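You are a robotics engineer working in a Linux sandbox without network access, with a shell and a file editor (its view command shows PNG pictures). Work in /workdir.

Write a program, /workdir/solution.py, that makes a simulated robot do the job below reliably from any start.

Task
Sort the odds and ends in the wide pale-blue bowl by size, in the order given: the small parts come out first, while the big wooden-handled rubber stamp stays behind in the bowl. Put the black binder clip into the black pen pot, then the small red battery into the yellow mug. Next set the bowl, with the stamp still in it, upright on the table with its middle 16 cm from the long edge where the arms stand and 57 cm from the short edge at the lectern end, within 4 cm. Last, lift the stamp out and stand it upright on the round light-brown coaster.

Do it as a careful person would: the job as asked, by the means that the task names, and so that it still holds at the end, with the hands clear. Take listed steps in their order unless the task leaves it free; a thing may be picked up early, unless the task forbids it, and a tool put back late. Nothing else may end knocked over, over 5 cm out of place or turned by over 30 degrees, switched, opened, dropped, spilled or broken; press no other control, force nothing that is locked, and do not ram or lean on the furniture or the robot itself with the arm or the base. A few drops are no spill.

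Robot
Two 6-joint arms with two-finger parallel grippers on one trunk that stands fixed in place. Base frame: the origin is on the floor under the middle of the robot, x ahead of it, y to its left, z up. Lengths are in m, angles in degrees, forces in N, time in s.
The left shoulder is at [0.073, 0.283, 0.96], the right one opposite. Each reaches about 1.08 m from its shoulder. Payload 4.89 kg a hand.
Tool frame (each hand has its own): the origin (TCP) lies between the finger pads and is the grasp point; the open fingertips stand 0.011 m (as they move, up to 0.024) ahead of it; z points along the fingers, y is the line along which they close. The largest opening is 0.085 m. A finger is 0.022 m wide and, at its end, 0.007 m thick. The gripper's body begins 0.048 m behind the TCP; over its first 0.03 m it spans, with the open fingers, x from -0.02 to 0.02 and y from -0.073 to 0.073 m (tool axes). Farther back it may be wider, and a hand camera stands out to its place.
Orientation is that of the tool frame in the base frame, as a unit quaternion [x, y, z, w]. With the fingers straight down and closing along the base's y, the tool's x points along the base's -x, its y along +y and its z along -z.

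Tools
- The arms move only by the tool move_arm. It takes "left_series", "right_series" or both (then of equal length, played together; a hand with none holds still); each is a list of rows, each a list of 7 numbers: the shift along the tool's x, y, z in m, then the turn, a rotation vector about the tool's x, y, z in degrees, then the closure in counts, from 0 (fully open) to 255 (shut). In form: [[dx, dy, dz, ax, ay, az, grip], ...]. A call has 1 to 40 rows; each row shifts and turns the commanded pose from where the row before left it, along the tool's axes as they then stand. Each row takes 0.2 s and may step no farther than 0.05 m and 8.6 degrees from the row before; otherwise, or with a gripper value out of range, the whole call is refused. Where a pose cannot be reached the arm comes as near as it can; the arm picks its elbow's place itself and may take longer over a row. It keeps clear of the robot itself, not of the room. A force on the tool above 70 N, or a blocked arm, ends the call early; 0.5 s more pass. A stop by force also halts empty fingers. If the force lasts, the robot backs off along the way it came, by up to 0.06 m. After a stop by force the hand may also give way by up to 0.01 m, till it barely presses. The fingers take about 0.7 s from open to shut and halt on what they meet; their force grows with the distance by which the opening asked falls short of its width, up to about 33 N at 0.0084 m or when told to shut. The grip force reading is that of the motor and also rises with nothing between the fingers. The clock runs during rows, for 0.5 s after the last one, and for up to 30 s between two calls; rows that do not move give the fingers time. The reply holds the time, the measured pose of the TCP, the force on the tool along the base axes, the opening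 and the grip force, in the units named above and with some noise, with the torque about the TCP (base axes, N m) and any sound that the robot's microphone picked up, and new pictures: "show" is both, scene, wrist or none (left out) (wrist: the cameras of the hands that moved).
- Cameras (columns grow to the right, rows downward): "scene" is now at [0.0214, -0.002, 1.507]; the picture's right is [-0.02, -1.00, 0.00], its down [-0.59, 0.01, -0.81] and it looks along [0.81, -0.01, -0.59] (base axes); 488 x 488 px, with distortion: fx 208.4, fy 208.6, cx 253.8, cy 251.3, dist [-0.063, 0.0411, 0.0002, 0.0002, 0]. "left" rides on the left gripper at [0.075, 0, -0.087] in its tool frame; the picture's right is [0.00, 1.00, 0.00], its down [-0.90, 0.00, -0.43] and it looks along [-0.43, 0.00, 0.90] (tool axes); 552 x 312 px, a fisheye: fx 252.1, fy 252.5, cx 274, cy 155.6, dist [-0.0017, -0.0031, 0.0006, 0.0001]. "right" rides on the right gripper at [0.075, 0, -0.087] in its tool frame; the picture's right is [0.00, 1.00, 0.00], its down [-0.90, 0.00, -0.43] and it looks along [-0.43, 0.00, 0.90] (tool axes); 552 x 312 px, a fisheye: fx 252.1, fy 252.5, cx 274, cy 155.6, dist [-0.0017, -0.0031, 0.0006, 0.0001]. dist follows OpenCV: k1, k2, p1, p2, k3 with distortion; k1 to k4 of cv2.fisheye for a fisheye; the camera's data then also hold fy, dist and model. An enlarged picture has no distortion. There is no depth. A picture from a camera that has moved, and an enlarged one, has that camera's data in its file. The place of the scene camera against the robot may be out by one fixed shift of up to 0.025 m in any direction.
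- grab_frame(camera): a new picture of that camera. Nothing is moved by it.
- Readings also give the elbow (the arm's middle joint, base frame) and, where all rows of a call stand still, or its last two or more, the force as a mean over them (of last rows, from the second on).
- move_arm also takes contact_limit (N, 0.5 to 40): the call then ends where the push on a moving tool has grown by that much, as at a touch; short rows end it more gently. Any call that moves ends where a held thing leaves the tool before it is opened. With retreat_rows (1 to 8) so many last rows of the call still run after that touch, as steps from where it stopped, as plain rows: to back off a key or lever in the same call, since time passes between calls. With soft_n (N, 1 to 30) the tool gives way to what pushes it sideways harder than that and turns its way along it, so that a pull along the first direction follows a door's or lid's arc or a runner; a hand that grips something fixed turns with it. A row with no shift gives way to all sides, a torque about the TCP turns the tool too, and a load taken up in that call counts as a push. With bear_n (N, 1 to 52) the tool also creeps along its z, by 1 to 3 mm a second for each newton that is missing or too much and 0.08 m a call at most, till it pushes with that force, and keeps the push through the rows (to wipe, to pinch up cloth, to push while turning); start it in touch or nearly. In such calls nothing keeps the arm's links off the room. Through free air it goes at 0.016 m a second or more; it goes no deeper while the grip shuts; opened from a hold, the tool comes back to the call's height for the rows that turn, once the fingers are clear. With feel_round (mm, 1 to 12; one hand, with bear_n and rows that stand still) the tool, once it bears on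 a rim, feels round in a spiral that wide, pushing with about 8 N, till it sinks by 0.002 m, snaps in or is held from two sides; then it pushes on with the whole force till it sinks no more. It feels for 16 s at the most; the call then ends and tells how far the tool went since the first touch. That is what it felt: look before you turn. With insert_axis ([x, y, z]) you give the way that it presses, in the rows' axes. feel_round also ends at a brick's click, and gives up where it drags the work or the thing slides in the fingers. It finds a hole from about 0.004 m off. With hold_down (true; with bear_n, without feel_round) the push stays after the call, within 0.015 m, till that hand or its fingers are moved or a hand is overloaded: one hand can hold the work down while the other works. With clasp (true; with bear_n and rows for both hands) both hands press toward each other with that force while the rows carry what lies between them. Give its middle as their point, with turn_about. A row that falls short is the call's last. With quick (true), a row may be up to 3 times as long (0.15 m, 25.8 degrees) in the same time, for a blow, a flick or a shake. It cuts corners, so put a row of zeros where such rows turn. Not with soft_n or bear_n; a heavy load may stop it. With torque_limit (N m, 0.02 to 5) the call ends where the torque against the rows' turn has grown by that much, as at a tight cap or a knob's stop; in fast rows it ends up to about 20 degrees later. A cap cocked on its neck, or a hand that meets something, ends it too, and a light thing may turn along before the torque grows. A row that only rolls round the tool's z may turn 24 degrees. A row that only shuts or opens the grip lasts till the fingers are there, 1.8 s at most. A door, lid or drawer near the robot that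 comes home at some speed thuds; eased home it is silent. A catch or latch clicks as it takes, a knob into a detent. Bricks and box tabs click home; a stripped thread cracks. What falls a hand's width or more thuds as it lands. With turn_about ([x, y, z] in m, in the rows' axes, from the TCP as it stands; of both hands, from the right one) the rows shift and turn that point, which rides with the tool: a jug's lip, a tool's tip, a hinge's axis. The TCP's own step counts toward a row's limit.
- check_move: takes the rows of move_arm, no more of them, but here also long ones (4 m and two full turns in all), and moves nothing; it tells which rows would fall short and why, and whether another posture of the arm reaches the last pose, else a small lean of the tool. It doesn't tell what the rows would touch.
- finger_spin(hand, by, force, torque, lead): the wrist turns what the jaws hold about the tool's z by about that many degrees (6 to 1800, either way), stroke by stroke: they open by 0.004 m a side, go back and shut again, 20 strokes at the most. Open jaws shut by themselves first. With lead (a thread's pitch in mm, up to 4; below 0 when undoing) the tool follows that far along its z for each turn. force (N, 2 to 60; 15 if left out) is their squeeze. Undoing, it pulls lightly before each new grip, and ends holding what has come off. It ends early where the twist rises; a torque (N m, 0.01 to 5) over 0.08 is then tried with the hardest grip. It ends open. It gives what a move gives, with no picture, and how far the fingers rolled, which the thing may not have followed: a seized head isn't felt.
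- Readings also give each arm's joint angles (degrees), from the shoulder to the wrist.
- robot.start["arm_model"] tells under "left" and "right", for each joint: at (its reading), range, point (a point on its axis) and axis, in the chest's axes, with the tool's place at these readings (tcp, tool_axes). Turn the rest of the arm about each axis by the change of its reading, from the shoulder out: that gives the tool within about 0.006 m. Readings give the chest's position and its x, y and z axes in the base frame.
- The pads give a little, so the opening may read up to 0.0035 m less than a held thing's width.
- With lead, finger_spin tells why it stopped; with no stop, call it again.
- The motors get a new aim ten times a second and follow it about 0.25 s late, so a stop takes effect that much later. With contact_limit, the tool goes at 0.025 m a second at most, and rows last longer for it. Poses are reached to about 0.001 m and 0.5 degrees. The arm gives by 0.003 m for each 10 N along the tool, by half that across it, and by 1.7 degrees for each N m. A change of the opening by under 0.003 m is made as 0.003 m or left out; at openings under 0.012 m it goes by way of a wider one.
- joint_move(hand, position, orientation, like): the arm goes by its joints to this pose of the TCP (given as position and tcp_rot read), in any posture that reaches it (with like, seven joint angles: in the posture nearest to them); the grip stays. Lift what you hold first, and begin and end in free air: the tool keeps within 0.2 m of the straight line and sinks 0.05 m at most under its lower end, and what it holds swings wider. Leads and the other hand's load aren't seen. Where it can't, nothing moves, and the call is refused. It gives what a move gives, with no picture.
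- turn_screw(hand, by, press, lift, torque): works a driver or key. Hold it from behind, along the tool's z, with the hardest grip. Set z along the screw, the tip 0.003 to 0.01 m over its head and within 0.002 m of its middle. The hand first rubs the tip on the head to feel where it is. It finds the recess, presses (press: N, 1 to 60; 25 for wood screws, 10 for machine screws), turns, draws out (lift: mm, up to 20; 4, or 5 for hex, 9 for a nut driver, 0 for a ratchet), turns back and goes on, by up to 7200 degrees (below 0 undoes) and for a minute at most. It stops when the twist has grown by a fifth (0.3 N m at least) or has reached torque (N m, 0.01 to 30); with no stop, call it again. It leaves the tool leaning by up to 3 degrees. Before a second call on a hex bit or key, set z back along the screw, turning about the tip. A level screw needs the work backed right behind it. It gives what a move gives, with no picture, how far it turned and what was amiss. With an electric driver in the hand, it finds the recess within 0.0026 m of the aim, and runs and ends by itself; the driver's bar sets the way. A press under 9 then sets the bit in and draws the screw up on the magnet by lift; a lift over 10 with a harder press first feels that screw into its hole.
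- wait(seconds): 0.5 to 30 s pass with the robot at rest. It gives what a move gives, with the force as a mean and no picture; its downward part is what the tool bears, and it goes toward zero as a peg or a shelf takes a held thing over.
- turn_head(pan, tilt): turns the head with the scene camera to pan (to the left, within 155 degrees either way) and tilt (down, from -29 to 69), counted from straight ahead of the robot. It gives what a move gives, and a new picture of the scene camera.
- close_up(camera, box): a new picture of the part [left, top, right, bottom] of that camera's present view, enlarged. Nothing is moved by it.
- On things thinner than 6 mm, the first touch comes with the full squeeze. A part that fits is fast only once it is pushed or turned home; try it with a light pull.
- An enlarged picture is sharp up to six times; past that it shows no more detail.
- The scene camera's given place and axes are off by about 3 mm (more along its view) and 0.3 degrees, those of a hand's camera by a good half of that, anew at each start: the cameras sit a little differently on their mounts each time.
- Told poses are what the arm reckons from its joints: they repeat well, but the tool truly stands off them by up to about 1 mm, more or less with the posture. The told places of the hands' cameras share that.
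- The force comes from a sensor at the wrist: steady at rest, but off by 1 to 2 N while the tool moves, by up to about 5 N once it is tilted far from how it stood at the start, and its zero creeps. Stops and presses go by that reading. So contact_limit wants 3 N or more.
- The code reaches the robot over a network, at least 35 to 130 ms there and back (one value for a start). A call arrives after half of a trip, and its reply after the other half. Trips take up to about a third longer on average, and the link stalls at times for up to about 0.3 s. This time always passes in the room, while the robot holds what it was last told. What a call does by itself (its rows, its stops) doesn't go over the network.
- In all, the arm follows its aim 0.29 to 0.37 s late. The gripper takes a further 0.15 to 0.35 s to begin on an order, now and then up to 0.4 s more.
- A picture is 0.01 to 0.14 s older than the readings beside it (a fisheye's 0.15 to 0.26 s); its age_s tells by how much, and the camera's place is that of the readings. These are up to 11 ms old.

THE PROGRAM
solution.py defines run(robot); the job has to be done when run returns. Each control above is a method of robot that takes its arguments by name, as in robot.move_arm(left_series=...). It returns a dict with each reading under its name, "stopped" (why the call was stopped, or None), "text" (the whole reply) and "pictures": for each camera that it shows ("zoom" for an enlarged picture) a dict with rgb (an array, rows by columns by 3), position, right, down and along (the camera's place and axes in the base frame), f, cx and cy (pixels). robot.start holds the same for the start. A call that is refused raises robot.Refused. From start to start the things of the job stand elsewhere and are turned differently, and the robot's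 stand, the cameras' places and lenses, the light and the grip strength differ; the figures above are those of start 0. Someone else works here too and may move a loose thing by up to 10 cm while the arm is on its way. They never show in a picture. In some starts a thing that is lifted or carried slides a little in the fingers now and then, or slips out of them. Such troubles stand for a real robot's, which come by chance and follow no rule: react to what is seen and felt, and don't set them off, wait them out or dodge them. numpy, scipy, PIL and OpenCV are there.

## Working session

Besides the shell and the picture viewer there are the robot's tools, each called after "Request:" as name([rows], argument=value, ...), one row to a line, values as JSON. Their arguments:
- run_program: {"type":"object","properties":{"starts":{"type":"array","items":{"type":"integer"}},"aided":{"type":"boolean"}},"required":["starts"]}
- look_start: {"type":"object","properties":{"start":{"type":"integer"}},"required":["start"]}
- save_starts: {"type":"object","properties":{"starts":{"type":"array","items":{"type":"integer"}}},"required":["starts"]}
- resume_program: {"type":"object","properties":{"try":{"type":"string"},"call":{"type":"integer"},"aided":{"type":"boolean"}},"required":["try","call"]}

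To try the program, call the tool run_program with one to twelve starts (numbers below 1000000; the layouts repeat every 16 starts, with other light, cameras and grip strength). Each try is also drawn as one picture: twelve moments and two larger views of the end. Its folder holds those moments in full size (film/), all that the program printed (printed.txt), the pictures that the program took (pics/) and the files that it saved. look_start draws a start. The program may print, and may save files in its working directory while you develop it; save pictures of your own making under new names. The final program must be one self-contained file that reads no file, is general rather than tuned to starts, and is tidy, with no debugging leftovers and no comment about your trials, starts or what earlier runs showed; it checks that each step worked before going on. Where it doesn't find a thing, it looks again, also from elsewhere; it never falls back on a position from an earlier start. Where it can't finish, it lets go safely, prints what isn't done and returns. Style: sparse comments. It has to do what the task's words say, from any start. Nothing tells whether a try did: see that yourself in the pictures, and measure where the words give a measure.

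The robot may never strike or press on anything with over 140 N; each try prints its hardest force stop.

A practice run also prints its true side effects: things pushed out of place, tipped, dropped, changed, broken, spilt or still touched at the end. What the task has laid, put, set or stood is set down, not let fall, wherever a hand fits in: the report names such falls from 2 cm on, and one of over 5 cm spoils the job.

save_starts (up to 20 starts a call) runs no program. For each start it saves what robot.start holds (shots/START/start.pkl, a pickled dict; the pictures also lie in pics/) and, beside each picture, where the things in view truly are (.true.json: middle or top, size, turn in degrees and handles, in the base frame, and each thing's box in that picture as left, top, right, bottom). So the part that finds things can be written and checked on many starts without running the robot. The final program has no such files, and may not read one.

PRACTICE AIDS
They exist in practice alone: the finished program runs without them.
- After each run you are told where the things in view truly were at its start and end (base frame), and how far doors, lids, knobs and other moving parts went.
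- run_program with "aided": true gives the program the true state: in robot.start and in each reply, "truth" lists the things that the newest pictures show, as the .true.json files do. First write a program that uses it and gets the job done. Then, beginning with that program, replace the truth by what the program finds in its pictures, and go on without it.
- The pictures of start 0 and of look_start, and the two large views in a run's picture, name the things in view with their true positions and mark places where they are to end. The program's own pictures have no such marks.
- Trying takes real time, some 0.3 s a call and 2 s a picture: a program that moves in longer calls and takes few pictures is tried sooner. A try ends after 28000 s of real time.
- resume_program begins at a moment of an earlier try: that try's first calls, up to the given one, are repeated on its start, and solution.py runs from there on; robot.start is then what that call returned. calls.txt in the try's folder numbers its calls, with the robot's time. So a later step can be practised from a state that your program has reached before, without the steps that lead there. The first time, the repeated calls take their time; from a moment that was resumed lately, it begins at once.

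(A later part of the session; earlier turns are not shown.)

```bash
cd /workdir && cat src/a_head.py src/b_geom.py src/c_vision.py
```

```text
"""Sort the odds and ends in the bowl: clip to the pen pot, battery to the mug,
bowl to its place on the table, stamp upright on the coaster."""
import copy
import itertools
from collections import namedtuple
from functools import cached_property

import cv2
import numpy as np
from scipy.spatial.transform import Rotation

MM = 0.001
TABLE_Z, TABLE_DEPTH = 0.75, 0.72
FROM_LONG_EDGE, FROM_SHORT_EDGE = 0.16, 0.57
X, Y, Z = np.eye(3)
DOWN = np.diag([-1.0, 1.0, -1.0])
SIDE = {"left": 1, "right": -1}
SHUT, WIDE_OPEN = 255, 0.0853
PARKING = np.array([0.42, 0.5, 1.1])
UPRIGHT = np.eye(3)
TARGET = {"clip": "pot", "battery": "mug", "bowl": "table", "stamp": "coaster"}

Pose = namedtuple("Pose", "p R")
Round = namedtuple("Round", "radius height inner foot floor")
ROUND = {
    "bowl": Round(0.0855, 0.064, 0.081, 0.068, 0.004),
    "pot": Round(0.041, 0.098, 0.037, 0.041, 0.004),
    "mug": Round(0.039, 0.095, 0.0345, 0.039, 0.007),
    "coaster": Round(0.050, 0.006, 0.0, 0.050, 0.006),
    "tall glass": Round(0.055, 0.160, 0.025, 0.055, 0.0),  # the glasses with a margin, as they are only to be avoided
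    "glass": Round(0.055, 0.130, 0.025, 0.055, 0.0),
}
# Rounded boxes (middle, half size of the core, radius) in mm, in each thing's own frame.
SOLID = {
    "clip": [((0, 0, 0), (14, 10, 6.5), 2), ((0, 25, 0), (5, 14, 1), 2)],
    "battery": [((0, 0, 0), (0, 19, 0), 7.2)],
    "stamp": [((0, 0, 8.5), (28, 12, 5.5), 3), ((0, 0, 30), (0, 0, 12), 8),
              ((0, 0, 47), (0, 0, 0), 11.5), ((0, 0, 61), (0, 0, 2), 15)],
}
HANDLE = (57, 0, 52), (11, 3, 24), 8  # the mug's
KNOB = np.array([0, 0, 0.062])
# The stamp's block: closing axis, width, and where (x, y, z in mm) the pads may take it.
BLOCK_FACES = [(0, 0.062, [0], [-4, 4], [9, 15]), (1, 0.030, [-19, 0, 19], [0], [9, 15]), (2, 0.017, [-22, 22], [-3, 3], [8.5])]
# ---------------------------------------------------------------- geometry

def norm(v):
    return np.linalg.norm(v, axis=-1)


def unit(v):
    return v / np.maximum(norm(v), 1e-9)[..., None]


def dot(a, b):
    return (a * b).sum(-1)


def turn(axis, degrees):
    return Rotation.from_rotvec(np.radians(degrees)[..., None] * axis).as_matrix()


def heading(degrees):
    a = np.radians(degrees)
    return np.stack([np.cos(a), np.sin(a), 0 * a], -1)


def angle(a, b):
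    return np.degrees(np.arccos(np.clip(dot(unit(a), unit(b)), -1, 1)))


def grid(*values):
    return [g.ravel().astype(float) for g in np.meshgrid(*values, indexing="ij")]


def frame(z, y):
    z = unit(z)
    y = unit(y - z * dot(y, z)[..., None])
    return np.stack([np.cross(y, z), y, z], -1)


def swing(a, b):
    return turn(unit(np.cross(a, b)), angle(a, b))


def leaning(lean, toward):
    """Direction of the fingers when the hand leans back toward that heading."""
    a = np.radians(lean)[..., None]
    return -np.sin(a) * heading(toward) - np.cos(a) * Z


def apply(pose, points):
    return pose.p[..., None, :] + points @ np.swapaxes(pose.R, -1, -2)


def compose(a, b):
    return Pose(a.p + (a.R @ b.p[..., None])[..., 0], a.R @ b.R)


def inverse(a):
    back = np.swapaxes(a.R, -1, -2)
    return Pose(-(back @ a.p[..., None])[..., 0], back)


def shifted(pose, by):
    return Pose(pose.p + by, pose.R)


def pick_out(poses, i):
    return Pose(poses.p[i], poses.R[i])


def on_table(xy, height=0.0):
    return np.array([xy[0], xy[1], TABLE_Z + height])


def balls_of(boxes):
    balls = []
    for middle, half, radius in boxes:
        axes = [np.linspace(-h, h, 1 + int(np.ceil(2 * h / max(6, radius)))) for h in half]
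        balls += [[*np.add(middle, c), radius] for c in itertools.product(*axes)]
    return np.array(balls) * MM


def ring(radius, z, n):
    return radius * heading(np.arange(n) * 360 / n) + z * Z


def thing_balls(name):
    if name in SOLID:
        return balls_of(SOLID[name])
    shape = ROUND[name]
    rings = [ring(shape.foot + (shape.radius - shape.foot) * k - 0.003, 0.003 + k * (shape.height - 0.006), 32)
             for k in (0, 0.5, 1)]
    return np.column_stack([np.vstack(rings), np.full(96, 0.003)])


def link_angle(gap):
    return np.arccos((gap / 2 / MM - 5.6) / 57.5)


def tip_depth(gap):
    return (57.5 * np.sin(link_angle(gap)) - 33) * MM


def hand_balls(gap):
    """The gripper with its linkage and camera as balls (x, y, z, radius) in the tool frame."""
    g, tip, a = gap / 2 / MM, tip_depth(gap) / MM, link_angle(gap) - np.radians(57.3)
    knuckle = np.array([30.6 + 31.8 * np.cos(a), -83.5 + 31.8 * np.sin(a)])
    joint, heel = np.array([g + 7.6, tip - 44.5]), np.array([g + 25.6, tip - 51])
    boxes = [((0, g + 3.5, tip - 18.7), (7.5, 0, 15.2), 3.5), ((0, g + 10, tip - 25), (4, 0, 15), 3.5)]
    for start, end, n, half in ((heel, knuckle, 8, 7), (joint, heel, 3, 7), (joint, (13.2, -77.5), 8, 12)):
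        boxes += [((0, *c), (half if k else 7, 0, 0), 6.1) for k, c in enumerate(np.linspace(start, end, n))]
    finger = balls_of(boxes)
    body = balls_of([((0, 0, -64), (0, 14, 0), 16), ((0, 0, -85), (0, 40, 0), 16), ((0, 0, -165), (0, 0, 28), 40),
                     ((-44, 0, -104), (0, 7, 9), 13), ((82, 0, -102), (0, 4, 0), 24), ((55, 0, -117), (8, 0, 0), 14)])
    return np.vstack([finger, finger * [1, -1, 1, 1], body])


def placed(pose, balls):
    return np.column_stack([apply(pose, balls[:, :3]), balls[:, 3]])


def with_load(gap, name, held):
    return np.vstack([hand_balls(gap), placed(held, thing_balls(name))])


def lowest(pose, balls):
    return (apply(pose, balls[:, :3])[..., 2] - balls[:, 3]).min(-1)


def box_distance(points, middle, half, radius):
    return (norm(np.maximum(np.abs(points / MM - middle) - half, 0)) - radius) * MM


def distance_to(name, pose, points):
    local = (points - pose.p) @ pose.R
    if name in SOLID:
        return np.min([box_distance(local, *box) for box in SOLID[name]], 0)
    shape = ROUND[name]
    r, z = norm(local[..., :2]), local[..., 2]
    if name == "coaster":
        return np.hypot(np.maximum(r - shape.radius, 0), np.maximum(z - shape.height, 0))
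    half = (shape.radius - shape.inner) / 2
    out, up = shape.radius - shape.foot, shape.height - half
    r = r - (shape.foot - half)
    k = np.clip((r * out + z * up) / (out * out + up * up), 0, 1)
    wall = np.hypot(r - k * out, z - k * up) - half
    return np.minimum(wall, box_distance(local, *HANDLE)) if name == "mug" else wall


def clearance(poses, balls, things):
    points = apply(poses, balls[:, :3])
    gaps = np.full(points.shape[:-1], 0.1)
    radii = np.broadcast_to(balls[:, 3], gaps.shape)
    for name, pose in things.items():
        near = norm(points - pose.p) < 0.17
        gaps[near] = np.minimum(gaps[near], distance_to(name, pose, points[near]) - radii[near])
    return gaps.min(-1)


Posture = namedtuple("Posture", "slack roll wrist")


def posture(hand, poses):
    """Reach to spare (m; below zero out of reach), the last joint's angle and points on the wrist's housings."""
    side = SIDE[hand]
    base = np.array([0.06, 0.42 * side, 0.96])
    x, z = poses.R[..., 0], poses.R[..., 2]
    centre = poses.p - 0.242 * z
    d = centre - base
    azimuth = np.degrees(np.arctan2(d[..., 1], d[..., 0]) + side * np.arcsin(0.134 / np.maximum(norm(d[..., :2]), 0.2)))
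    across = heading(azimuth + 90)
    link = unit(np.cross(z, across))
    inner = centre - 0.1 * link
    outer = inner + side * 0.134 * across
    stretch = norm(outer - base)
    roll = np.degrees(np.arctan2(dot(np.cross(-link, x), z), dot(-link, x)))
    slack = np.min([0.812 - stretch, stretch - 0.25, (168 - np.abs(roll)) * MM,
                    (62 - np.abs(angle(z, across) - 90)) * MM], 0)
    wrist = np.stack([centre, inner, (inner + outer) / 2, outer, inner - 0.02 * link, poses.p - 0.19 * z], -2)
    return Posture(slack, roll, wrist)


def wrist_height(hand, poses):
    return posture(hand, poses).wrist[..., 2].min(-1) - 0.055 - TABLE_Z


def wrist_clearance(hand, poses, things):
    points = posture(hand, poses).wrist
    gaps = [distance_to(name, pose, points).min(-1) - 0.055 for name, pose in things.items()]
    return np.min(gaps + [wrist_height(hand, poses)], 0)


def between(hand, a, b, steps):
    """Poses on the way from a to b; the hand rolls the way that its last joint allows."""
    k = np.asarray(steps, float)[:, None]
    p, z = a.p + k * (b.p - a.p), unit(a.R[:, 2] + k * (b.R[:, 2] - a.R[:, 2]))
    R = swing(a.R[:, 2], z) @ a.R
    carried = swing(a.R[:, 2], b.R[:, 2]) @ a.R
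    twist = np.degrees(np.arctan2(carried[:, 1] @ b.R[:, 0], carried[:, 0] @ b.R[:, 0]))
    twist += 360 * np.round((posture(hand, b).roll - posture(hand, a).roll - twist) / 360)
    return Pose(p, R @ turn(Z, k[:, 0] * twist))


def route(hand, corners, step=0.01, degrees=4.0):
    parts = []
    for a, b in zip(corners, corners[1:]):
        probe = between(hand, a, b, np.linspace(0, 1, 25)).R
        swept = np.degrees(Rotation.from_matrix(np.swapaxes(probe[:-1], 1, 2) @ probe[1:]).magnitude().max()) * 24
        n = int(np.ceil(max(norm(b.p - a.p) / step, swept / degrees, 1)))
        parts.append(between(hand, a, b, np.arange(1, n + 1) / n))
    return Pose(np.vstack([w.p for w in parts]), np.vstack([w.R for w in parts]))
# ---------------------------------------------------------------- pictures

def ramp(x, zero, one):
    return np.clip((x - zero) / (one - zero), 0, 1)


def speckle(rgb):
    """Fine texture, as of cork; the medians leave out edges."""
    blue = cv2.GaussianBlur(rgb[..., 2], (0, 0), 1.0).astype(np.uint8)
    plain = cv2.medianBlur(blue, 9)
    return cv2.blur(cv2.medianBlur(cv2.absdiff(blue, plain), 9).astype(np.float32), (5, 5)) / (plain + np.float32(20))


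def colour_maps(rgb):
    r, g, b = np.moveaxis(cv2.GaussianBlur(rgb, (0, 0), 1.2) + 4, -1, 0)
    light, redness, warmth = (r + g + b) / 3, np.log(r / g), np.log(g / b)
    tan = ramp(g - b, 12, 26)
    cork = tan * ramp(warmth, 0.95, 0.65) * ramp(redness, 0.55, 0.35)
    dark = ramp(light, 175, 110) * ramp(redness, 0.3, 0.13)
    return {"floor": tan, "top": 1 - tan, "cork": cork, "wood": cork * ramp(speckle(rgb), 0.026, 0.013),
            "red": ramp(redness, 0.35, 0.65) * ramp(r, 45, 75),
            "yellow": ramp(warmth, 0.45, 0.8) * ramp(redness, 0.5, 0.3) * ramp(g, 35, 60),
            "blue": ramp(light, 60, 110) * ramp(r - b, 26, 2),
            "pale": ramp(light, 85, 135) * ramp(r - b, 50, 26),
            "dark": dark, "black": dark * (0.6 + 0.4 * ramp(light, 105, 70))}


def edge_map(rgb):
    """Thin edges as vectors at twice their angle, so that clutter cancels when it is blurred."""
    image = np.log(cv2.GaussianBlur(rgb, (0, 0), 1.2) + 25)
    dx, dy = cv2.Sobel(image, -1, 1, 0, scale=1 / 8), cv2.Sobel(image, -1, 0, 1, scale=1 / 8)
    cos, sin = (dx * dx - dy * dy).mean(-1), (2 * dx * dy).mean(-1)
    power = np.hypot(cos, sin) + 1e-12
    normal = np.arctan2(sin, cos) / 2
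    nx, ny = np.cos(normal), np.sin(normal)
    v, u = np.indices(power.shape, np.float32)
    crest = np.all([power >= cv2.remap(power, u + k * nx, v + k * ny, cv2.INTER_LINEAR) for k in (-1, 1)], 0)
    weight = crest * np.tanh(np.maximum(np.sqrt(power) - 0.003, 0) / 0.025) / np.maximum(np.abs(nx), np.abs(ny))
    return np.dstack([cos, sin]) * (-weight / power)[..., None]


class Picture:
    """An enlarged, and so undistorted, picture."""

    def __init__(self, data):
        self.position, self.f = np.array(data["position"], float), data["f"]
        self.lens = np.array([[self.f, 0, data["cx"]], [0, self.f, data["cy"]], [0, 0, 1]]) @ np.array(
            [data["right"], data["down"], data["along"]])
        self.hand = self.tool = None
        self.rgb = data["rgb"].astype(np.float32)
        self.colours, self.edges, self.blurred = colour_maps(self.rgb), edge_map(self.rgb), {}
        self.free = np.ones(self.rgb.shape[:2], np.float32)

    def project(self, points):
        h = ((points - self.position) @ self.lens.T).astype(np.float32)
        return h[..., :2] / np.maximum(h[..., 2:], 0.01)

    def shows(self, points):
        pixels = self.project(points)
        return ((pixels > 0) & (pixels < self.free.shape[::-1])).all(-1)

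    def limited(self, free):
        other = copy.copy(self)
        other.free, other.blurred = self.free * free, {}
        return other

    def masked(self, points, keep=False):
        """A copy in which what lies within the outline of these points is left out, or is all that is kept."""
        inside = np.zeros_like(self.free)
        cv2.fillConvexPoly(inside, cv2.convexHull(np.clip(self.project(points), -9999, 9999).astype(np.int32)), 1)
        return self.limited(inside if keep else 1 - inside)

    def behind(self, balls, margin=0.0):
        """A copy in which what these balls hide is left out."""
        free = np.ones_like(self.free)
        for ball in balls:
            u, v, depth = self.lens @ (ball[:3] - self.position)
            if depth > 0.02:
                radius = self.f * (ball[3] + margin) * norm(ball[:3] - self.position) / depth ** 2
                cv2.circle(free, (int(u / depth), int(v / depth)), int(radius), 0, -1)
        return self.limited(free)

    def sample(self, kind, sigma, u, v):
        """Values of the blurred edges or of a colour at these pixels, and how free the view is there."""
        sigma = 2 ** (round(2 * np.log2(np.clip(sigma, 1, 32))) / 2)
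        if (kind, sigma) not in self.blurred:
            if kind == "edges":
                field = cv2.GaussianBlur(self.edges * self.free[..., None], (0, 0), sigma) * np.float32(sigma * 2.5)
                field /= np.maximum(norm(field), 1)[..., None]
            else:
                field = cv2.GaussianBlur(self.colours[kind], (0, 0), sigma) * self.free
            self.blurred[kind, sigma] = np.dstack([field, self.free])
        return np.moveaxis(cv2.remap(self.blurred[kind, sigma], u, v, cv2.INTER_LINEAR), -1, 0)


# ---------------------------------------------------------------- what the things look like

Lines = namedtuple("Lines", "at along left right kind")
Patch = namedtuple("Patch", "colour at normal")
Looks = namedtuple("Looks", "lines patches")
SMOOTH, RIDGE, GROOVE, WIRE = range(4)


def strokes(starts, ends, left, right, kinds, step):
    counts = np.round(norm(ends - starts) / step + 0.3).astype(int)
    i = np.repeat(np.arange(len(counts)), counts)
    k = (np.arange(len(i)) - (np.cumsum(counts) - counts)[i] + 0.5) / counts[i]
    return Lines(starts[i] + k[:, None] * (ends - starts)[i], unit(ends - starts)[i], left[i], right[i], kinds[i])


def loft(section, profile, colours, step, axes=np.eye(3)):
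    """A solid of scaled copies of the section, at the (scale, height) steps of the profile; all in mm."""
    section = np.array(section, float)
    rings = np.array([np.column_stack([section * scale, np.full(len(section), z)]) for scale, z in profile]) @ axes * MM
    ahead = np.roll(rings, -1, 1)
    normal = unit(np.cross(unit(ahead[1:] - rings[:-1]), unit(rings[1:] - ahead[:-1])))
    middle = (rings[1:] + rings[:-1] + ahead[1:] + ahead[:-1]) / 4
    joins = [(rings[1:-1], ahead[1:-1], normal[:-1], normal[1:], middle[1:] - middle[:-1]),
             (rings[:-1], rings[1:], np.roll(normal, 1, 1), normal, middle - np.roll(middle, 1, 1))]
    starts, ends, left, right, across = (np.vstack([a.reshape(-1, 3) for a in both]) for both in zip(*joins))
    bend = angle(left, right)
    kinds = np.where(bend < 35, SMOOTH, np.where(dot(left, across) < 0, RIDGE, GROOVE))
    keep = (bend > 1) & ((kinds != SMOOTH) | (dot(left, across) < 0))
    patches = []
    for band, colour in enumerate(colours):
        if colour:
            low, high = (rings[band] + ahead[band]) / 2, (rings[band + 1] + ahead[band + 1]) / 2
            spots = strokes(low, high, normal[band], normal[band], np.zeros(len(low)), 2 * step * MM)
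            patches.append(Patch(colour, spots.at, spots.left))
    return Looks(strokes(starts[keep], ends[keep], left[keep], right[keep], kinds[keep], step * MM), patches)


def wire(points, step):
    p = np.array(points) * MM
    return Looks(strokes(p[:-1], p[1:], 0 * p, 0 * p, np.full(len(p), WIRE), step * MM), [])


def joined(*parts):
    patches = [patch for part in parts for patch in part.patches]
    merged = [Patch(colour, *(np.vstack(a) for a in zip(*(p[1:] for p in patches if p.colour == colour))))
              for colour in sorted({p.colour for p in patches})]
    return Looks(Lines(*(np.concatenate(a) for a in zip(*(part.lines for part in parts)))), merged)


def circle(n):
    return ring(1, 0, n)[:, :2]


LOOP = [(-6, 16, -4), (-6, 36, -3), (-3, 40.6, -3), (3, 40.6, -3), (6, 36, -3), (6, 16, -4)]
EDGES = np.array([(0, -0.7, 0), (0, 0, 0), (0.5, 0, 0)])  # of the table, from its near corner at the lectern end


def table_corner():
    edges = wire(EDGES / MM, 8).lines
    inward, up = np.cross(edges.along, Z), np.tile(Z, (len(edges.at), 1))
    return Looks(edges, [Patch("top", edges.at + 0.012 * inward, up), Patch("floor", edges.at - 0.025 * inward, up)])


LOOKS = {
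    "table": table_corner(),
    "bowl": joined(loft(circle(48), [(0, 0), (69, 0), (86, 63.5), (76.5, 33.75), (67, 4), (0, 4)],
                        [None, "blue", "blue"], 11)),
    "pot": joined(loft(circle(32), [(38.4, 94), (38.4, 90), (40.7, 90), (40.7, 98), (38.4, 98), (38.4, 94)],
                       [None, None, "dark"], 8),
                  loft(circle(32), [(0, 0), (41, 0), (41, 10.5), (38.7, 10.5), (38.7, 4), (0, 4)],
                       [None, "dark", None, None, "dark"], 8)),
    "mug": joined(loft(circle(32), [(0, 0), (39, 0), (39.2, 95), (35.3, 95), (35.2, 75), (34.5, 6), (0, 6)],
                       [None, "yellow", None, "pale"], 8)),
    "coaster": joined(loft(circle(32), [(0, 0), (50, 0), (50, 6), (0, 6)], [None, None, "cork"], 10)),
    "glass": joined(loft(circle(32), [(0, 0), (29, 0), (31.5, 120), (0, 120)], [], 6)),
    "tall glass": joined(loft(circle(32), [(0, 0), (29, 0), (31.5, 150), (0, 150)], [], 6)),
    "stamp": joined(loft([(30.6, -14.6), (30.6, 14.6), (-30.6, 14.6), (-30.6, -14.6)],
                         [(0, 0), (0.93, 0), (1, 3.3), (1, 16.7), (0, 16.7)], ["red", "red", "wood", "wood"], 3),
                    loft(circle(16), [(8.9, 17), (7, 34), (15.5, 57), (14.7, 69), (5.5, 77), (0, 77)], ["wood"] * 5, 4)),
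    "battery": joined(loft(circle(16), [(0, -24.5), (6.9, -24.5), (6.9, 13), (6.9, 23.3), (0, 23.3)],
                           [None, "red"], 2, np.array([Z, X, Y]))),
    "clip": joined(loft([(-12.2, -8.3), (3.8, -8.3), (9.6, -3.5), (5.3, 4.5), (-9, 8.3)],
                        [(0, -15.8), (1, -15.8), (1, 15.8), (0, 15.8)],
                        ["black"] * 3, 2, np.array([Y, Z, X])), wire(LOOP, 2)),
}
```

```bash
cd /workdir && cat src/c_match.py src/e_arms.py src/e_eyes.py
```

```text
# ---------------------------------------------------------------- matching

Fit = namedtuple("Fit", "pose outline colour")
SLIDES, RESTS, FLOATS, FREE = np.array([[1, 1, 0, 0, 0, 0], [1, 1, 0, 0, 0, 1], [1, 1, 1, 0, 0, 0], [1] * 6])


def match(looks, pictures, poses, blur, stride=1):
    """How well outline and colours, each from 0 to 1, agree with the pictures at each of these poses."""
    lines = Lines(*(a[::stride] for a in looks.lines))
    sums = np.zeros((1 + len(looks.patches), 3, len(poses.p)))
    for picture in pictures:
        eye = ((picture.position - poses.p)[:, None] @ poses.R)[:, 0]
        lens = (picture.lens @ poses.R).astype(np.float32)
        origin = ((poses.p - picture.position) @ picture.lens.T).astype(np.float32)
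        sigma = blur * picture.f / np.median(norm(eye))

        def facing(at, normal):
            return eye @ normal.T > dot(at, normal)

        def imaged(vectors):
            return (lens.reshape(-1, 3) @ vectors.T.astype(np.float32)).reshape(len(lens), 3, -1).swapaxes(0, 1)

        def pixels(at):
            u, v, depth = imaged(at) + origin.T[..., None]
            depth = np.maximum(depth, 0.01)
            return u / depth, v / depth

        left, right = facing(lines.at, lines.left), facing(lines.at, lines.right)
        shown = np.choose(lines.kind, [left != right, left | right, left & right, True])
        some = shown.any(0)
        u, v = pixels(lines.at[some])
        du, dv, dz = imaged(lines.along[some])
        du, dv = du - u * dz, dv - v * dz
        length = np.hypot(du, dv) + 1e-3
        cos, sin, free = picture.sample("edges", sigma, u, v)
        weight = shown[:, some] * length / picture.f
        agree = (cos * (du * du - dv * dv) + sin * 2 * du * dv) / length ** 2
        sums[0] += (weight * agree * free).sum(1), (weight * free).sum(1), weight.sum(1)
        for total, patch in zip(sums[1:], looks.patches):
            at, normal = patch.at[::stride], patch.normal[::stride]
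            weight = np.maximum(eye @ normal.T - dot(at, normal), 0) / norm(eye)[:, None]
            value, free = picture.sample(patch.colour, sigma / 2, *pixels(at))
            total += (weight * value).sum(1), (weight * free).sum(1), weight.sum(1)
    outline = sums[0, 0] / np.maximum(sums[0, 1], 0.5 * sums[0, 2] + 1e-6)
    value, free, whole = sums[1:].sum(0)
    return Fit(poses, outline, value / np.maximum(free, 0.5 * whole + 1e-6))


def merit(fit):
    return fit.outline + fit.colour


def refine(looks, pictures, poses, step, freedom, finest=0.0004):
    """Climbs from each of the poses, in steps that shrink with the blur; returns the best fit."""
    random, at = np.random.default_rng(0), looks.lines.at
    pivot = (at.min(0) + at.max(0)) / 2
    size, tries = norm(at - pivot).mean(), 10 * freedom.sum()
    while True:
        for reach in (0.7, 0.5, 0.35, 0.25)[:2 + freedom.sum() // 3]:
            n = len(poses.p)
            moves = random.normal(size=(n, tries, 6)) * freedom * step * reach * random.uniform(0.2, 1.3, (n, tries, 1))
            moves[:, 0] = 0
            R = Rotation.from_rotvec(moves[..., 3:].reshape(-1, 3) / size).as_matrix().reshape(n, tries, 3, 3) @ poses.R[:, None]
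            p = (poses.p + poses.R @ pivot)[:, None] + moves[..., :3] - R @ pivot
            tried = Pose(p.reshape(-1, 3), R.reshape(-1, 3, 3))
            fits = match(looks, pictures, tried, 0.7 * step)
            score = merit(fits)
            best = score.reshape(n, tries).argmax(1) + np.arange(n) * tries
            poses = pick_out(tried, best)
        best = best[np.argsort(-score[best])]
        if step <= finest:
            return Fit(pick_out(tried, best[0]), fits.outline[best[0]], fits.colour[best[0]])
        poses, step = pick_out(tried, best[:max(2, 2 * n // 3)]), max(step / 2, finest)


def search(looks, pictures, poses, step, freedom, keep=8, finest=0.0004):
    """Refines the likeliest of many poses that lie about a step apart."""
    stride = 1 + 2 * (len(looks.lines.at) // 200)
    score = np.concatenate([merit(match(looks, pictures, pick_out(poses, slice(i, i + 2000)), 0.7 * step, stride))
                            for i in range(0, len(poses.p), 2000)])
    likely = pick_out(poses, np.argsort(-score)[:60 * keep])
    chosen, left = [], np.ones(len(likely.p), bool)
    while left.any() and len(chosen) < keep:
        i = left.argmax()
        chosen.append(i)
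        left &= (norm(likely.p - likely.p[i]) > 2.5 * step) | (np.abs(likely.R - likely.R[i]).max((1, 2)) > 0.45)
    return refine(looks, pictures, pick_out(likely, chosen), step, freedom, finest)


def spread(places, turns):
    return Pose(np.repeat(places, len(turns), 0), np.tile(turns, (len(places), 1, 1)))


def disc(middle, radius, step):
    x, y = grid(*[np.arange(-radius, radius + step / 2, step)] * 2)
    return middle + np.column_stack([x, y, 0 * x])[np.hypot(x, y) <= radius]


def single(pose):
    return Pose(pose.p[None], pose.R[None])


def resting(name):
    """The ways in which a small thing lies still on a level floor."""
    tips = {"clip": [turn(X, 101.0)], "battery": [], "stamp": [turn(X, 90.0), turn(Y, 105.0)]}[name]
    return np.array([turn(Z, yaw) @ tip for tip in [UPRIGHT, *tips] for yaw in np.arange(0, 360, 15.0)])


def any_way(name):
    axis, spins = {"clip": (Y, range(0, 180, 30)), "battery": (Y, [0]), "stamp": (Z, range(0, 180, 30))}[name]
    rise, yaw, spin = grid(range(-20, 81, 20) if name != "battery" else range(-80, 81, 20), range(0, 360, 20), spins)
    return swing(axis + 1e-3, leaning(rise + 90, yaw)) @ turn(axis, spin)


def lying(name, places, turns, lift=0.0):
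    """Poses with the thing's middle over the places and its lowest point on them."""
    balls = thing_balls(name)
    middle = turns @ balls[:, :3].mean(0) * [1, 1, 0]
    offsets = (lift - lowest(Pose(0 * middle, turns), balls))[:, None] * Z - middle
    poses = spread(places, turns)
    return shifted(poses, np.tile(offsets, (len(places), 1)))


def middle_of(name, pose):
    return apply(pose, thing_balls(name)[:, :3]).mean(0)


LEAST = {"table": (0.35, 0.65), "bowl": (0.28, 0.55), "pot": (0.38, 0.5), "mug": (0.25, 0.55), "coaster": (0.3, 0.7),
         "tall glass": (0.45, 0), "glass": (0.45, 0), "clip": (0.38, 0.55), "battery": (0.3, 0.3), "stamp": (0.2, 0.65)}


def credible(name, fit, share=1.0):
    return fit is not None and fit.outline >= share * LEAST[name][0] and fit.colour >= share * LEAST[name][1]


def fit_round(name, picture, middle, radius, allowed):
    places = disc(on_table(middle), radius, 0.008)
    places = places[picture.shows(places + ROUND[name].height / 2 * Z) & allowed(places)]
    return search(LOOKS[name], [picture], spread(places, UPRIGHT[None]), 0.008, SLIDES, 12) if len(places) else None


def handle_turn(picture, at):
    """The mug's turn, by the narrow yellow strip of its handle as seen from above."""
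    yaws = np.arange(0, 360, 3.0)
    spots = picture.project(at + 0.078 * Z + heading(yaws)[:, None] * np.array([[0.05], [0.056], [0.062]]))
    yellow = picture.sample("yellow", 4, spots[..., 0], spots[..., 1])[0].mean(1)
    strip = sum(np.roll(yellow, k) for k in range(-3, 4))
    return turn(Z, yaws[np.argmax(strip - np.maximum(np.roll(strip, 7), np.roll(strip, -7)))])


def fit_table(pictures, middle):
    poses = spread(disc(middle, 0.3, 0.015), turn(Z, np.arange(-12, 12.1, 2.0)))
    return search(LOOKS["table"], pictures, poses, 0.015, RESTS, finest=0.001)


def floor_spots(things, middle, radius, step):
    spots = disc(middle, radius, step)
    return np.column_stack([spots[:, :2], floor_under(things, spots)])


def spots_like(name, picture, things, middle, radius, allowed):
    """Up to three places in the open that are worth a closer look."""
    for vessel in things.keys() & {"bowl", "pot", "mug"}:
        picture = picture.masked(apply(things[vessel], LOOKS[vessel].lines.at))
    places = floor_spots(things, middle, radius, 0.007)
    places = places[picture.shows(places) & allowed(places)]
    for _ in range(3):
        if len(places):
            fit = search(LOOKS[name], [picture], lying(name, places, resting(name)), 0.005, RESTS, 24)
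            spot = on_table(middle_of(name, fit.pose))
            places = places[apart(places, spot) > 0.05]
            if credible(name, fit, 0.75):
                yield spot


def fit_small(name, pictures, things, middle, radius):
    """The thing lying level on whatever is there, unless a leaning pose fits clearly better."""
    looks = LOOKS[name]
    level = search(looks, pictures, lying(name, floor_spots(things, middle, radius, 0.005), resting(name)), 0.004, RESTS, 12)
    near = floor_spots(things, middle_of(name, level.pose), 0.024, 0.008)
    leaning_fit = search(looks, pictures, lying(name, np.vstack([near, near + 0.01 * Z]), any_way(name)), 0.006, FREE, 12)
    sunk = lowest(leaning_fit.pose, thing_balls(name)) < TABLE_Z - 0.004
    better = merit(leaning_fit) > merit(level) + 0.1 and leaning_fit.outline > level.outline
    return leaning_fit if better and not sunk else level
# ---------------------------------------------------------------- the arms

Load = namedtuple("Load", "name held gap")


class Setback(Exception):
    """A step went amiss and can be tried again."""


class Lost(Setback):
    """The held thing has left the fingers, at the pose that is given."""


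class Arms:
    def __init__(self, robot):
        self.robot, self.state = robot, robot.start
        self.grip = {hand: 0 for hand in SIDE}
        self.load = {hand: None for hand in SIDE}

    def pose(self, hand):
        return Pose(np.array(self.state[hand + "_position"], float),
                    Rotation.from_quat(self.state[hand + "_tcp_rot"]).as_matrix())

    def gap(self, hand):
        return self.state[hand + "_finger_gap"]

    def balls(self, hand):
        load = self.load[hand]
        return with_load(self.gap(hand), load.name, load.held) if load else hand_balls(self.gap(hand))

    def send(self, hand, rows, **options):
        self.state = self.robot.move_arm(**{hand + "_series": rows}, **options)
        load, stopped = self.load[hand], self.state["stopped"]
        if load and (self.gap(hand) < 0.3 * load.gap or "left the tool" in (stopped or "")):
            self.load[hand] = None
            raise Lost(compose(self.pose(hand), load.held))
        return stopped

    def follow(self, hand, corners, step=0.04, degrees=8.0, **options):
        """Moves through the corners with soft ends; tells why it was stopped, if it was."""
        here = self.pose(hand)
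        way = route(hand, [here, *corners], step / 8, degrees / 8)
        marks, n = [0], len(way.p)
        while marks[-1] < n:
            left = n - marks[-1]
            marks.append(marks[-1] + min(left, 8, 3 * len(marks), max(2, left // 2)))
        rows = []
        for i in marks[1:]:
            to = pick_out(way, i - 1)
            move = compose(inverse(here), to)
            rows.append([*move.p.tolist(), *Rotation.from_matrix(move.R).as_rotvec(degrees=True).tolist(), self.grip[hand]])
            here = to
        if not options:
            rows.append([0.0] * 6 + [self.grip[hand]])
        for i in range(0, len(rows), 40):
            stopped = self.send(hand, rows[i:i + 40], **options)
            if stopped:
                return stopped
        return None

    def feel(self, hand, goal, limit=4.0):
        """Moves slowly to the goal; true if it touched something on the way."""
        return bool(self.follow(hand, [goal], 0.016, contact_limit=limit))

    def travel(self, hand, goal, things, heights=(HEADROOM, 0.2), step=0.04):
        for _ in range(3):
            here = self.pose(hand)
            off = norm(goal.p - here.p), Rotation.from_matrix(here.R.T @ goal.R).magnitude()
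            if off[0] < 0.002 and off[1] < 0.015:
                return True
            near = off[0] < 0.07 and off[1] < 0.6
            corners = plan_route(hand, here, goal, self.balls(hand), things, (0.0, *heights) if near else heights)
            self.follow(hand, corners[1:], step)
        return norm(goal.p - self.pose(hand).p) < 0.004

    def open(self, hand, gap):
        self.load[hand] = None
        self.grip[hand] = int(np.clip(round(SHUT * (1 - gap / WIDE_OPEN)), 0, SHUT))
        self.send(hand, [[0.0] * 6 + [self.grip[hand]]])

    def shut(self, hand, width):
        """Closes in small steps, so as not to flick the thing, and then with full force."""
        steps = range(self.grip[hand] + 11, int(SHUT * (1 - (width - 0.004) / WIDE_OPEN)), 11)
        counts = [c for c in steps if c < SHUT - 10]
        self.grip[hand] = SHUT
        self.send(hand, [[0.0] * 6 + [c] for c in counts + [SHUT] * 4])
# ---------------------------------------------------------------- the eyes

def camera_pose(view):
    return Pose(np.array(view["position"], float), np.column_stack([view["right"], view["down"], view["along"]]))


class Eyes:
    def __init__(self, robot, arms):
        self.robot, self.arms = robot, arms
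        self.views = dict(robot.start["pictures"])
        self.mount = {hand: compose(inverse(arms.pose(hand)), camera_pose(self.views[hand])) for hand in SIDE}
        self.error = {hand: None for hand in SIDE}

    def zoom(self, camera, where, target, radius):
        view = self.views[camera]
        size = np.array(view["rgb"].shape[1::-1])
        ray = (target - where.p) @ where.R
        spot = unit(ray[:2]) * np.radians(angle(ray, Z)) if camera in SIDE else ray[:2] / ray[2]
        middle = np.clip(view["f"] * spot + [view["cx"], view["cy"]], 20, size - 20)
        half = np.clip(view["f"] * radius / norm(ray), 46, 190)
        box = np.clip([middle - half, middle + half], 0, size)
        return self.robot.close_up(camera=camera, box=box.astype(int).ravel().tolist())["pictures"]["zoom"]

    def from_head(self, targets, radius):
        self.views["scene"] = self.robot.turn_head(pan=0, tilt=42)["pictures"]["scene"]
        return [Picture(self.zoom("scene", camera_pose(self.views["scene"]), target, radius)) for target in targets]

    def from_hand(self, hand, target, radius):
        pose = self.arms.pose(hand)
        picture = Picture(self.zoom(hand, compose(pose, self.mount[hand]), target, radius))
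        picture = picture.behind(placed(pose, self.arms.balls(hand)), 0.002)
        picture.hand, picture.tool = hand, pose.R
        if self.error[hand] is not None:
            picture.position += pose.R @ self.error[hand]
        return picture

    def calibrate(self, hand, pictures, bowl):
        """Finds how far the camera sits off its told place, from views of the bowl with the hand turned round."""
        fits = [refine(LOOKS["bowl"], [picture], single(bowl), 0.008, FLOATS) for picture in pictures]
        system = np.vstack([np.hstack([-picture.tool, UPRIGHT[:, :2]]) for picture in pictures] + [0.2 * np.eye(3, 5)])
        seen = np.concatenate([fit.pose.p - bowl.p for fit in fits] + [np.zeros(3)])
        solution = np.linalg.lstsq(system, seen, rcond=None)[0]
        if all(credible("bowl", fit) for fit in fits) and norm(solution[:3]) < 0.008 and norm(system @ solution - seen) < 0.004:
            self.error[hand] = solution[:3]
            for picture in pictures:
                picture.position += picture.tool @ solution[:3]
```

```bash
cd /workdir && cat src/d_plan.py
```

```text
# ---------------------------------------------------------------- planning

Pinch = namedtuple("Pinch", "width gap give tips z y cost")  # give: how far the fingertips may stay short
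Grasp = namedtuple("Grasp", "score hand pose hover gap width")
Aim = namedtuple("Aim", "target poses costs rise")  # without poses, the thing goes into a narrow vessel
Place = namedtuple("Place", "score pose hover")
Touch = namedtuple("Touch", "ways inward lift cost")  # lift: after the fingertips have met the thing or the floor
Nudge = namedtuple("Nudge", "score press shift lift")
CAMERA_AT = np.array([0.075, 0, -0.087])
CAMERA_BODY = np.array([[0.082, 0, -0.102, 0.028]])
RELEASE, BEST_PLACE = 0.0045, 4
HEADROOM = 0.16  # where nothing is known, what is this high above the table passes over glasses and the like


def without(things, *names):
    return {name: pose for name, pose in things.items() if name not in names}


def apart(a, b):
    return norm((a - b)[..., :2])


def floor_under(things, p):
    floor = np.full(p.shape[:-1], TABLE_Z)
    for name in things.keys() & ROUND.keys():
        floor = np.where(apart(p, things[name].p) < ROUND[name].radius, TABLE_Z + ROUND[name].floor, floor)
    return floor


def nearer_hand(p):
    return "left" if p[1] > -0.02 else "right"


def reach_cost(hand, poses):
    """Infinite out of reach; otherwise grows near the limits and where the wrist or the camera hangs low."""
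    slack, camera = posture(hand, poses).slack, lowest(poses, CAMERA_BODY) - TABLE_Z
    cost = 40 * np.maximum(0.025 - slack, 0) + 25 * np.maximum(HEADROOM + 0.01 - wrist_height(hand, poses), 0)
    return np.where((slack > 0) & (camera > 0.015), cost + 50 * np.maximum(0.06 - camera, 0), np.inf)


def plan_view(hand, now, things, target, distance, balls, unlike=(), reverse=False):
    """A pose from which the hand's camera looks down on the target, from another side than along the unlike sights."""
    tilt, toward, spin, raised = grid([0, 10, 20, 30, 42, 55], range(0, 360, 30), range(0, 360, 20), [2, 12, 24])
    keep = (tilt > 0) | (toward == 0)
    tilt, toward, spin, raised = tilt[keep], toward[keep], spin[keep], raised[keep]
    sight = leaning(tilt, toward)
    R = swing(-Z, sight) @ turn(Z, spin) @ DOWN @ turn(Y, raised)
    rays = target - sight[:, None] * np.arange(0.006, 0.15, 0.008)[:, None]
    blocked = sum(distance_to(name, things[name], rays).min(1) < 0.004 for name in things.keys() & {"bowl", "pot", "mug"})
    best, least = None, np.inf
    for farther in (0, 0.04, 0.09, 0.16):
        poses = Pose(target - sight * (distance + farther) - R @ CAMERA_AT, R)
        cost = reach_cost(hand, poses) + tilt / 12 + 22 * farther + np.abs(raised - 12) / 40 + 4 * blocked
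        cost += np.abs(posture(hand, poses).roll - posture(hand, now).roll) / 250 + angle(R[..., 2], -Z) / 60
        for other in unlike:
            cost += np.maximum(30 - angle(sight, other), 0) / 3
        if reverse:
            cost += 3 * (1 + R[..., 0] @ now.R[:, 0])
        cost += 40 * np.maximum(TABLE_Z + HEADROOM - lowest(poses, balls[::5]), 0)
        order = np.argsort(cost)[:120]
        some = pick_out(poses, order)
        clear = (clearance(some, balls, things) > 0.02) & (lowest(some, balls) > TABLE_Z + 0.11)
        for i in order[clear & np.isfinite(cost[order])][:1]:
            if cost[i] < least:
                best, least = pick_out(poses, i), cost[i]
    return best


def rim_pinches(pose):
    shape, (around,) = ROUND["bowl"], grid(range(0, 360, 10))
    slope = np.degrees(np.arctan2(shape.radius - shape.foot, shape.height))
    z = leaning(np.full_like(around, slope), around)
    rim = heading(around) * (shape.radius + shape.inner) / 2 + shape.height * Z
    return [Pinch(0.005, 0.025, 0.0085, apply(pose, rim + 0.038 * z), z, heading(around), 0 * around)]


def face_pinches(width, gap, give, y, points, depth, pitches, rolls, costs):
    """Pinches across two faces with the normal y, the fingertips going that deep past each of the points."""
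    if abs(y[2]) > 0.75:
        return []
    pitch, roll, i = grid(pitches, rolls, range(len(points)))
    down, i = unit(-Z + y * y[2]), i.astype(int)
    z = turn(y, pitch) @ turn(np.cross(y, down), roll) @ down
    cost = np.abs(pitch) / 60 + np.abs(roll) * (0.015 + width) + costs[i]
    return [Pinch(width, gap, give, points[i] + depth * z, z, np.tile(y, (len(z), 1)), cost)]


def stamp_pinches(pose):
    """By the knob, or, where the stamp has fallen over, by its block too."""
    fallen = pose.R[2, 2] < 0.9
    lean, toward = grid([0, 15, *range(25, 150 if fallen else 70, 8)], range(0, 360, 15))
    z, y = leaning(lean, toward) @ pose.R.T, heading(toward + 90) @ pose.R.T
    found = [Pinch(0.030, 0.05, 0.019, apply(pose, KNOB + 0.024 * z @ pose.R), z, y, 2 * np.abs(y[:, 2]))]
    for axis, width, *spots in BLOCK_FACES if fallen else []:
        points = apply(pose, np.column_stack(grid(*spots)) * MM)
        found += face_pinches(width, width + 0.016, 0.004, pose.R[:, axis], points, 0.007,
                              range(-63, 64, 7), (-14, 0, 14), np.full(len(points), 0.5))
    return found


def small_pinches(name, pose):
    R = pose.R
    if name == "battery":
        level = unit(np.cross(R[:, 1], Z)) if abs(R[2, 1]) < 0.9 else None
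        across = [level] if level is not None else heading(np.arange(0, 180, 20.0))
        faces = [(0.0143, y, np.arange(-22, 23, 2.0) if level is not None else np.zeros(1)) for y in across]
    else:
        faces = [(0.032, R[:, 0], np.arange(-6, 9, 2.0)), (0.017, R[:, 2], np.arange(-8, 1, 2.0))]
    return [pinch for width, y, offsets in faces
            for pinch in face_pinches(width, width + 0.011, 0.0085, y, pose.p + offsets[:, None] * MM * R[:, 1], 0.009,
                                      range(-48, 49, 4), range(-16, 17, 4), (offsets / 20) ** 2)]


def touches(name, pose, floor):
    """For shifting a small thing: the fingertips straddle the battery, so that it cannot roll, and push the clip."""
    def ways(width, point, depth, yaws):
        across = heading(np.degrees(np.arctan2(pose.R[1, 0], pose.R[0, 0])) + np.array(yaws))
        return [way for y in ([unit(np.cross(pose.R[:, 1] + MM * X, Z))] if name == "battery" else across)
                for way in face_pinches(width, 0.008, 0.006, y, point[None], depth,
                                        range(-40, 41, 8), range(-40, 41, 5), np.zeros(1))]

    found = [Touch(ways(0.008, pose.p, -0.005, [0, 90]), None, -0.0012, 0 if name == "battery" else 5)]
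    balls = placed(pose, thing_balls(name))
    for out in np.vstack([pose.R.T, -pose.R.T]) if name == "clip" else []:
        if abs(out[2]) < 0.5:
            out = unit(out * [1, 1, 0])
            far = ((balls[:, :3] - pose.p) @ out + balls[:, 3]).max() + 0.014
            spot = on_table(pose.p + far * out, floor - TABLE_Z + 0.002)
            found.append(Touch(ways(0.0, spot, 0.0, [0, 90]), -out, 0.0015, 100 * (far - 0.025)))
    return found


def pinches(name, pose):
    if name == "bowl":
        return rim_pinches(pose)
    return stamp_pinches(pose) if name == "stamp" else small_pinches(name, pose)


def withdrawn(name, poses, balls):
    """Where the hand stands before it comes to a thing, and after it has left it."""
    z = poses.R[..., 2]
    out = unit(Z - z) if name == "stamp" else -z
    rise = np.maximum(TABLE_Z + 0.105 - lowest(poses, balls), 0.05) / np.maximum(out[..., 2], 0.3)
    return shifted(poses, out * rise[..., None])


def plan_grasps(hand, name, things, ways, count, missed):
    """The best grasps, by their clearance on the way in and by the arm's reach, and unlike those that missed."""
    target, others, grasps = things[name], without(things, name), []
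    floor = TABLE_Z if name == "bowl" else floor_under(others, target.p)
    for width, gap, give, tips, z, y, cost in ways:
        balls = hand_balls(gap)
        tips, cost = np.vstack([tips, tips]), np.tile(cost, 2)
        R = frame(np.vstack([z, z]), np.vstack([y, -y]))
        z = R[..., 2]
        poses = Pose(tips - z * tip_depth(width), R)
        sunk = floor + 0.002 + tip_depth(width) - tip_depth(gap) - lowest(poses, balls)
        back = np.maximum(sunk, 0) / np.maximum(-z[:, 2], 0.1)
        poses = shifted(poses, -z * back[:, None])
        hover = withdrawn(name, poses, balls)
        cost = cost + reach_cost(hand, poses) + reach_cost(hand, hover) + 150 * np.maximum(back - 0.004, 0)
        cost += np.abs(posture(hand, poses).roll) / 500
        for other in missed:
            cost += 2 * (norm(poses.p - other.p) < 0.006) * (angle(z, other.R[:, 2]) < 10)
        ok = np.flatnonzero(np.isfinite(cost) & (back < give) & (z[:, 2] < -0.3))
        wanted = 0.012 if name in ("bowl", "stamp") else 0.007
        room = np.minimum(clearance(pick_out(poses, ok), balls, others), wanted)
        value = room / wanted * 7 - cost[ok]
        order = np.argsort(-value)[:max(150, 3 * count)]
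        ok, room = ok[order], room[order]
        for k in (0.1, 0.25, 0.45, 0.7, 1):
            way = shifted(pick_out(poses, ok), k * (hover.p - poses.p)[ok])
            room = np.minimum(room, clearance(way, balls, others))
        if name in SOLID and gap > width:
            room = np.minimum(room, 10 * clearance(pick_out(poses, ok), balls, {name: target}) - 0.003)
        room = np.minimum(room, wrist_clearance(hand, pick_out(poses, ok), others) - 0.01)
        grasps += [Grasp(r / wanted * 7 - cost[i], hand, pick_out(poses, i), pick_out(hover, i), gap, width)
                   for i, r in zip(ok, room) if r > -0.002]
    return sorted(grasps, key=lambda g: -g.score)[:count]


def ease(hand, name, things):
    """How well a small thing can be taken where it lies, and how much room it has."""
    pose = things[name]
    grasps = plan_grasps(hand, name, things, pinches(name, pose), 1, [])
    room = clearance(pose, thing_balls(name), without(things, name))
    return max([grasp.score for grasp in grasps] + [-5]) + 100 * min(room, 0.03)


def plan_nudge(taker, name, things, allowed, missed):
    """How to shift a small thing to where the taking hand gets at it better."""
    pose, others = things[name], without(things, name)
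    toward, length = grid(range(0, 360, 20), (0.015, 0.03, 0.05))
    shifts = heading(toward) * length[:, None]

    def room_along(start, balls, obstacles):
        return np.array([clearance(spread(start.p + k * shifts, start.R[None]), balls, obstacles) for k in (0, 0.3, 0.6, 1)])

    room = room_along(pose, thing_balls(name), without(others, "battery"))
    shifts = shifts[(room.min(0) > min(room[0, 0], 0.002) - 0.002) & allowed(pose.p + 2 * shifts)]
    options = [Nudge(-np.inf, None, shift, 0) for shift in shifts]
    for hand, touch in itertools.product(SIDE if options else [], touches(name, pose, floor_under(others, pose.p))):
        askew = 0 if touch.inward is None else np.maximum(angle(shifts, touch.inward) - 20, 0) / 4
        for press in plan_grasps(hand, name, things, touch.ways, 12, missed):
            free = room_along(press.pose, hand_balls(press.gap), others).min(0)
            value = press.score + 1000 * np.minimum(free - 0.004, 0) - 20 * norm(shifts) - touch.cost - askew
            value -= reach_cost(hand, spread(press.pose.p + shifts, press.pose.R[None]))
            options = [Nudge(v, press, old.shift, touch.lift) if v > old.score and ok else old
                       for v, ok, old in zip(value, (free > -0.002) & (askew < 6), options)]
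    now, best = ease(taker, name, things), None
    for nudge in sorted((nudge for nudge in options if nudge.press), key=lambda nudge: -nudge.score)[:20]:
        gain = ease(taker, name, {**things, name: shifted(pose, nudge.shift)}) - now
        if gain > 0.5 and (not best or nudge.score + gain > best.score):
            best = nudge._replace(score=nudge.score + gain)
    return best


def plan_insertion(hand, now, name, held, width, things, vessel):
    """The pose that takes the held thing deepest into a vessel too narrow for the whole hand."""
    shape, at = ROUND[vessel], things[vessel].p
    balls = with_load(width + RELEASE, name, held)
    load = thing_balls(name)
    lean, toward, yaw = grid([0, 8, 16, 24, 32, 42], range(0, 360, 30), range(0, 360, 20))
    keep = (lean > 0) | (toward == 0)
    R = swing(-Z, leaning(lean[keep], toward[keep])) @ turn(Z, yaw[keep]) @ DOWN
    rough = Pose(at + shape.height * Z - 0.02 * R[..., 2], R)
    R = R[posture(hand, rough).slack > -0.02]
    if not len(R):
        return None
    points = balls[:, :3] @ np.swapaxes(R, 1, 2)
    low = points[:, -len(load):, :2]
    middle = (low.min(1) + low.max(1)) / 2
    tips = R[:, :2, 2] * 0.005
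    best = None
    for share in (0, 0.35, 0.7, 1):
        centre = middle + share * (tips - middle)
        outward = norm(points[..., :2] - centre[:, None]) + balls[:, 3] - (shape.inner - 0.003)
        spare = -outward[:, -len(load):].max(1)
        bulge = np.sqrt(np.maximum((balls[:, 3] + 0.003) ** 2 - np.maximum(balls[:, 3] + 0.003 - outward, 0) ** 2, 0))
        height = np.where(outward > 0, shape.height + bulge - points[..., 2], 0).max(1)
        bottom = (points[..., 2] - balls[:, 3]).min(1)
        height = np.maximum(height, shape.floor + 0.003 - bottom)
        poses = Pose(at + np.column_stack([-centre, height]), R)
        hover = shifted(poses, np.maximum(shape.height + 0.025 - height - bottom, 0)[:, None] * Z)
        fall = compose(poses, held).p[:, 2] - at[2] - shape.floor
        cost = 100 * fall + reach_cost(hand, poses) + reach_cost(hand, hover) + angle(R[..., 2], -Z) / 60
        cost += np.abs(posture(hand, poses).roll - posture(hand, now).roll) / 300 + 600 * np.maximum(0.002 - spare, 0)
        order = np.argsort(cost)[:40]
        some = pick_out(poses, order)
        others = without(things, vessel, name)
        clear = np.minimum(clearance(some, balls, others), wrist_clearance(hand, some, others)) > 0.008
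        for i in order[clear & np.isfinite(cost[order]) & (spare[order] > -0.002)][:1]:
            if best is None or -cost[i] > best.score:
                best = Place(-cost[i], pick_out(poses, i), pick_out(hover, i))
    return best


def plan_setting(hand, name, held, gap, things, wanted, costs, rise):
    """The best of the wanted poses (with their costs) for setting the held thing down."""
    poses = compose(wanted, inverse(held))
    hover = shifted(poses, rise * Z)
    cost = costs + reach_cost(hand, poses) + reach_cost(hand, hover)
    order = np.argsort(cost)[:80]
    order = order[np.isfinite(cost[order])]
    if not len(order):
        return None
    others = without(things, name, *(["coaster"] if name == "stamp" else []), *(["stamp"] if name == "bowl" else []))
    some, balls = pick_out(poses, order), with_load(gap, name, held)
    room = np.minimum(clearance(some, balls, others), clearance(pick_out(hover, order), balls, others))
    room = np.minimum(room, wrist_clearance(hand, some, others) - 0.01)
    above = lowest(some, hand_balls(gap)) > floor_under(without(things, name), wanted.p[order]) + 0.0015
    value = np.where(above & (room > 0.004), BEST_PLACE * np.minimum(room / 0.02, 1) - cost[order], -np.inf)
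    i = order[np.argmax(value)]
    return Place(value.max(), pick_out(poses, i), pick_out(hover, i)) if np.isfinite(value.max()) else None


def plan_placing(name, grasp, held, things, aim):
    if aim.poses:
        return plan_setting(grasp.hand, name, held, grasp.gap, things, aim.poses, aim.costs, aim.rise)
    return plan_insertion(grasp.hand, grasp.hover, name, held, grasp.width, things, aim.target)


def within_reach(hand, pose):
    base = np.array([0.06, 0.42 * SIDE[hand], pose.p[2]])
    for _ in range(30):
        if posture(hand, pose).slack > 0.003:
            break
        pose = shifted(pose, 0.005 * unit(base - pose.p))
    return pose


def plan_route(hand, start, goal, balls, things, heights, margin=0.015):
    """Corners of a way up, across and down, at the first of these heights that is clear."""
    best = None
    ends = min(clearance(start, balls, things), clearance(goal, balls, things))
    for height in heights:
        for swerve in (0, 0.06, -0.06, 0.12, -0.12):
            corners = [start, goal]
            if swerve:
                half = pick_out(between(hand, start, goal, [0.5]), 0)
                corners.insert(1, shifted(half, swerve * unit(np.cross(Z, goal.p - start.p))))
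            raised = [shifted(c, max(TABLE_Z + height - lowest(c, balls), 0) * Z) for c in corners]
            sag = max(TABLE_Z + height - lowest(route(hand, raised, 0.05, 15), balls).min(), 0)
            corners = [start, *(within_reach(hand, shifted(c, sag * Z)) for c in raised), goal]
            way = route(hand, corners, 0.012, 6)
            room = min(clearance(way, balls, things).min(), wrist_clearance(hand, way, things).min(),
                       lowest(way, balls).min() - TABLE_Z + 0.01)
            if posture(hand, way).slack.min() < -0.004:
                room -= 0.1
            if room > min(margin, ends - 0.002):
                return corners
            if best is None or room > best[0]:
                best = room, corners
    return best[1]
```

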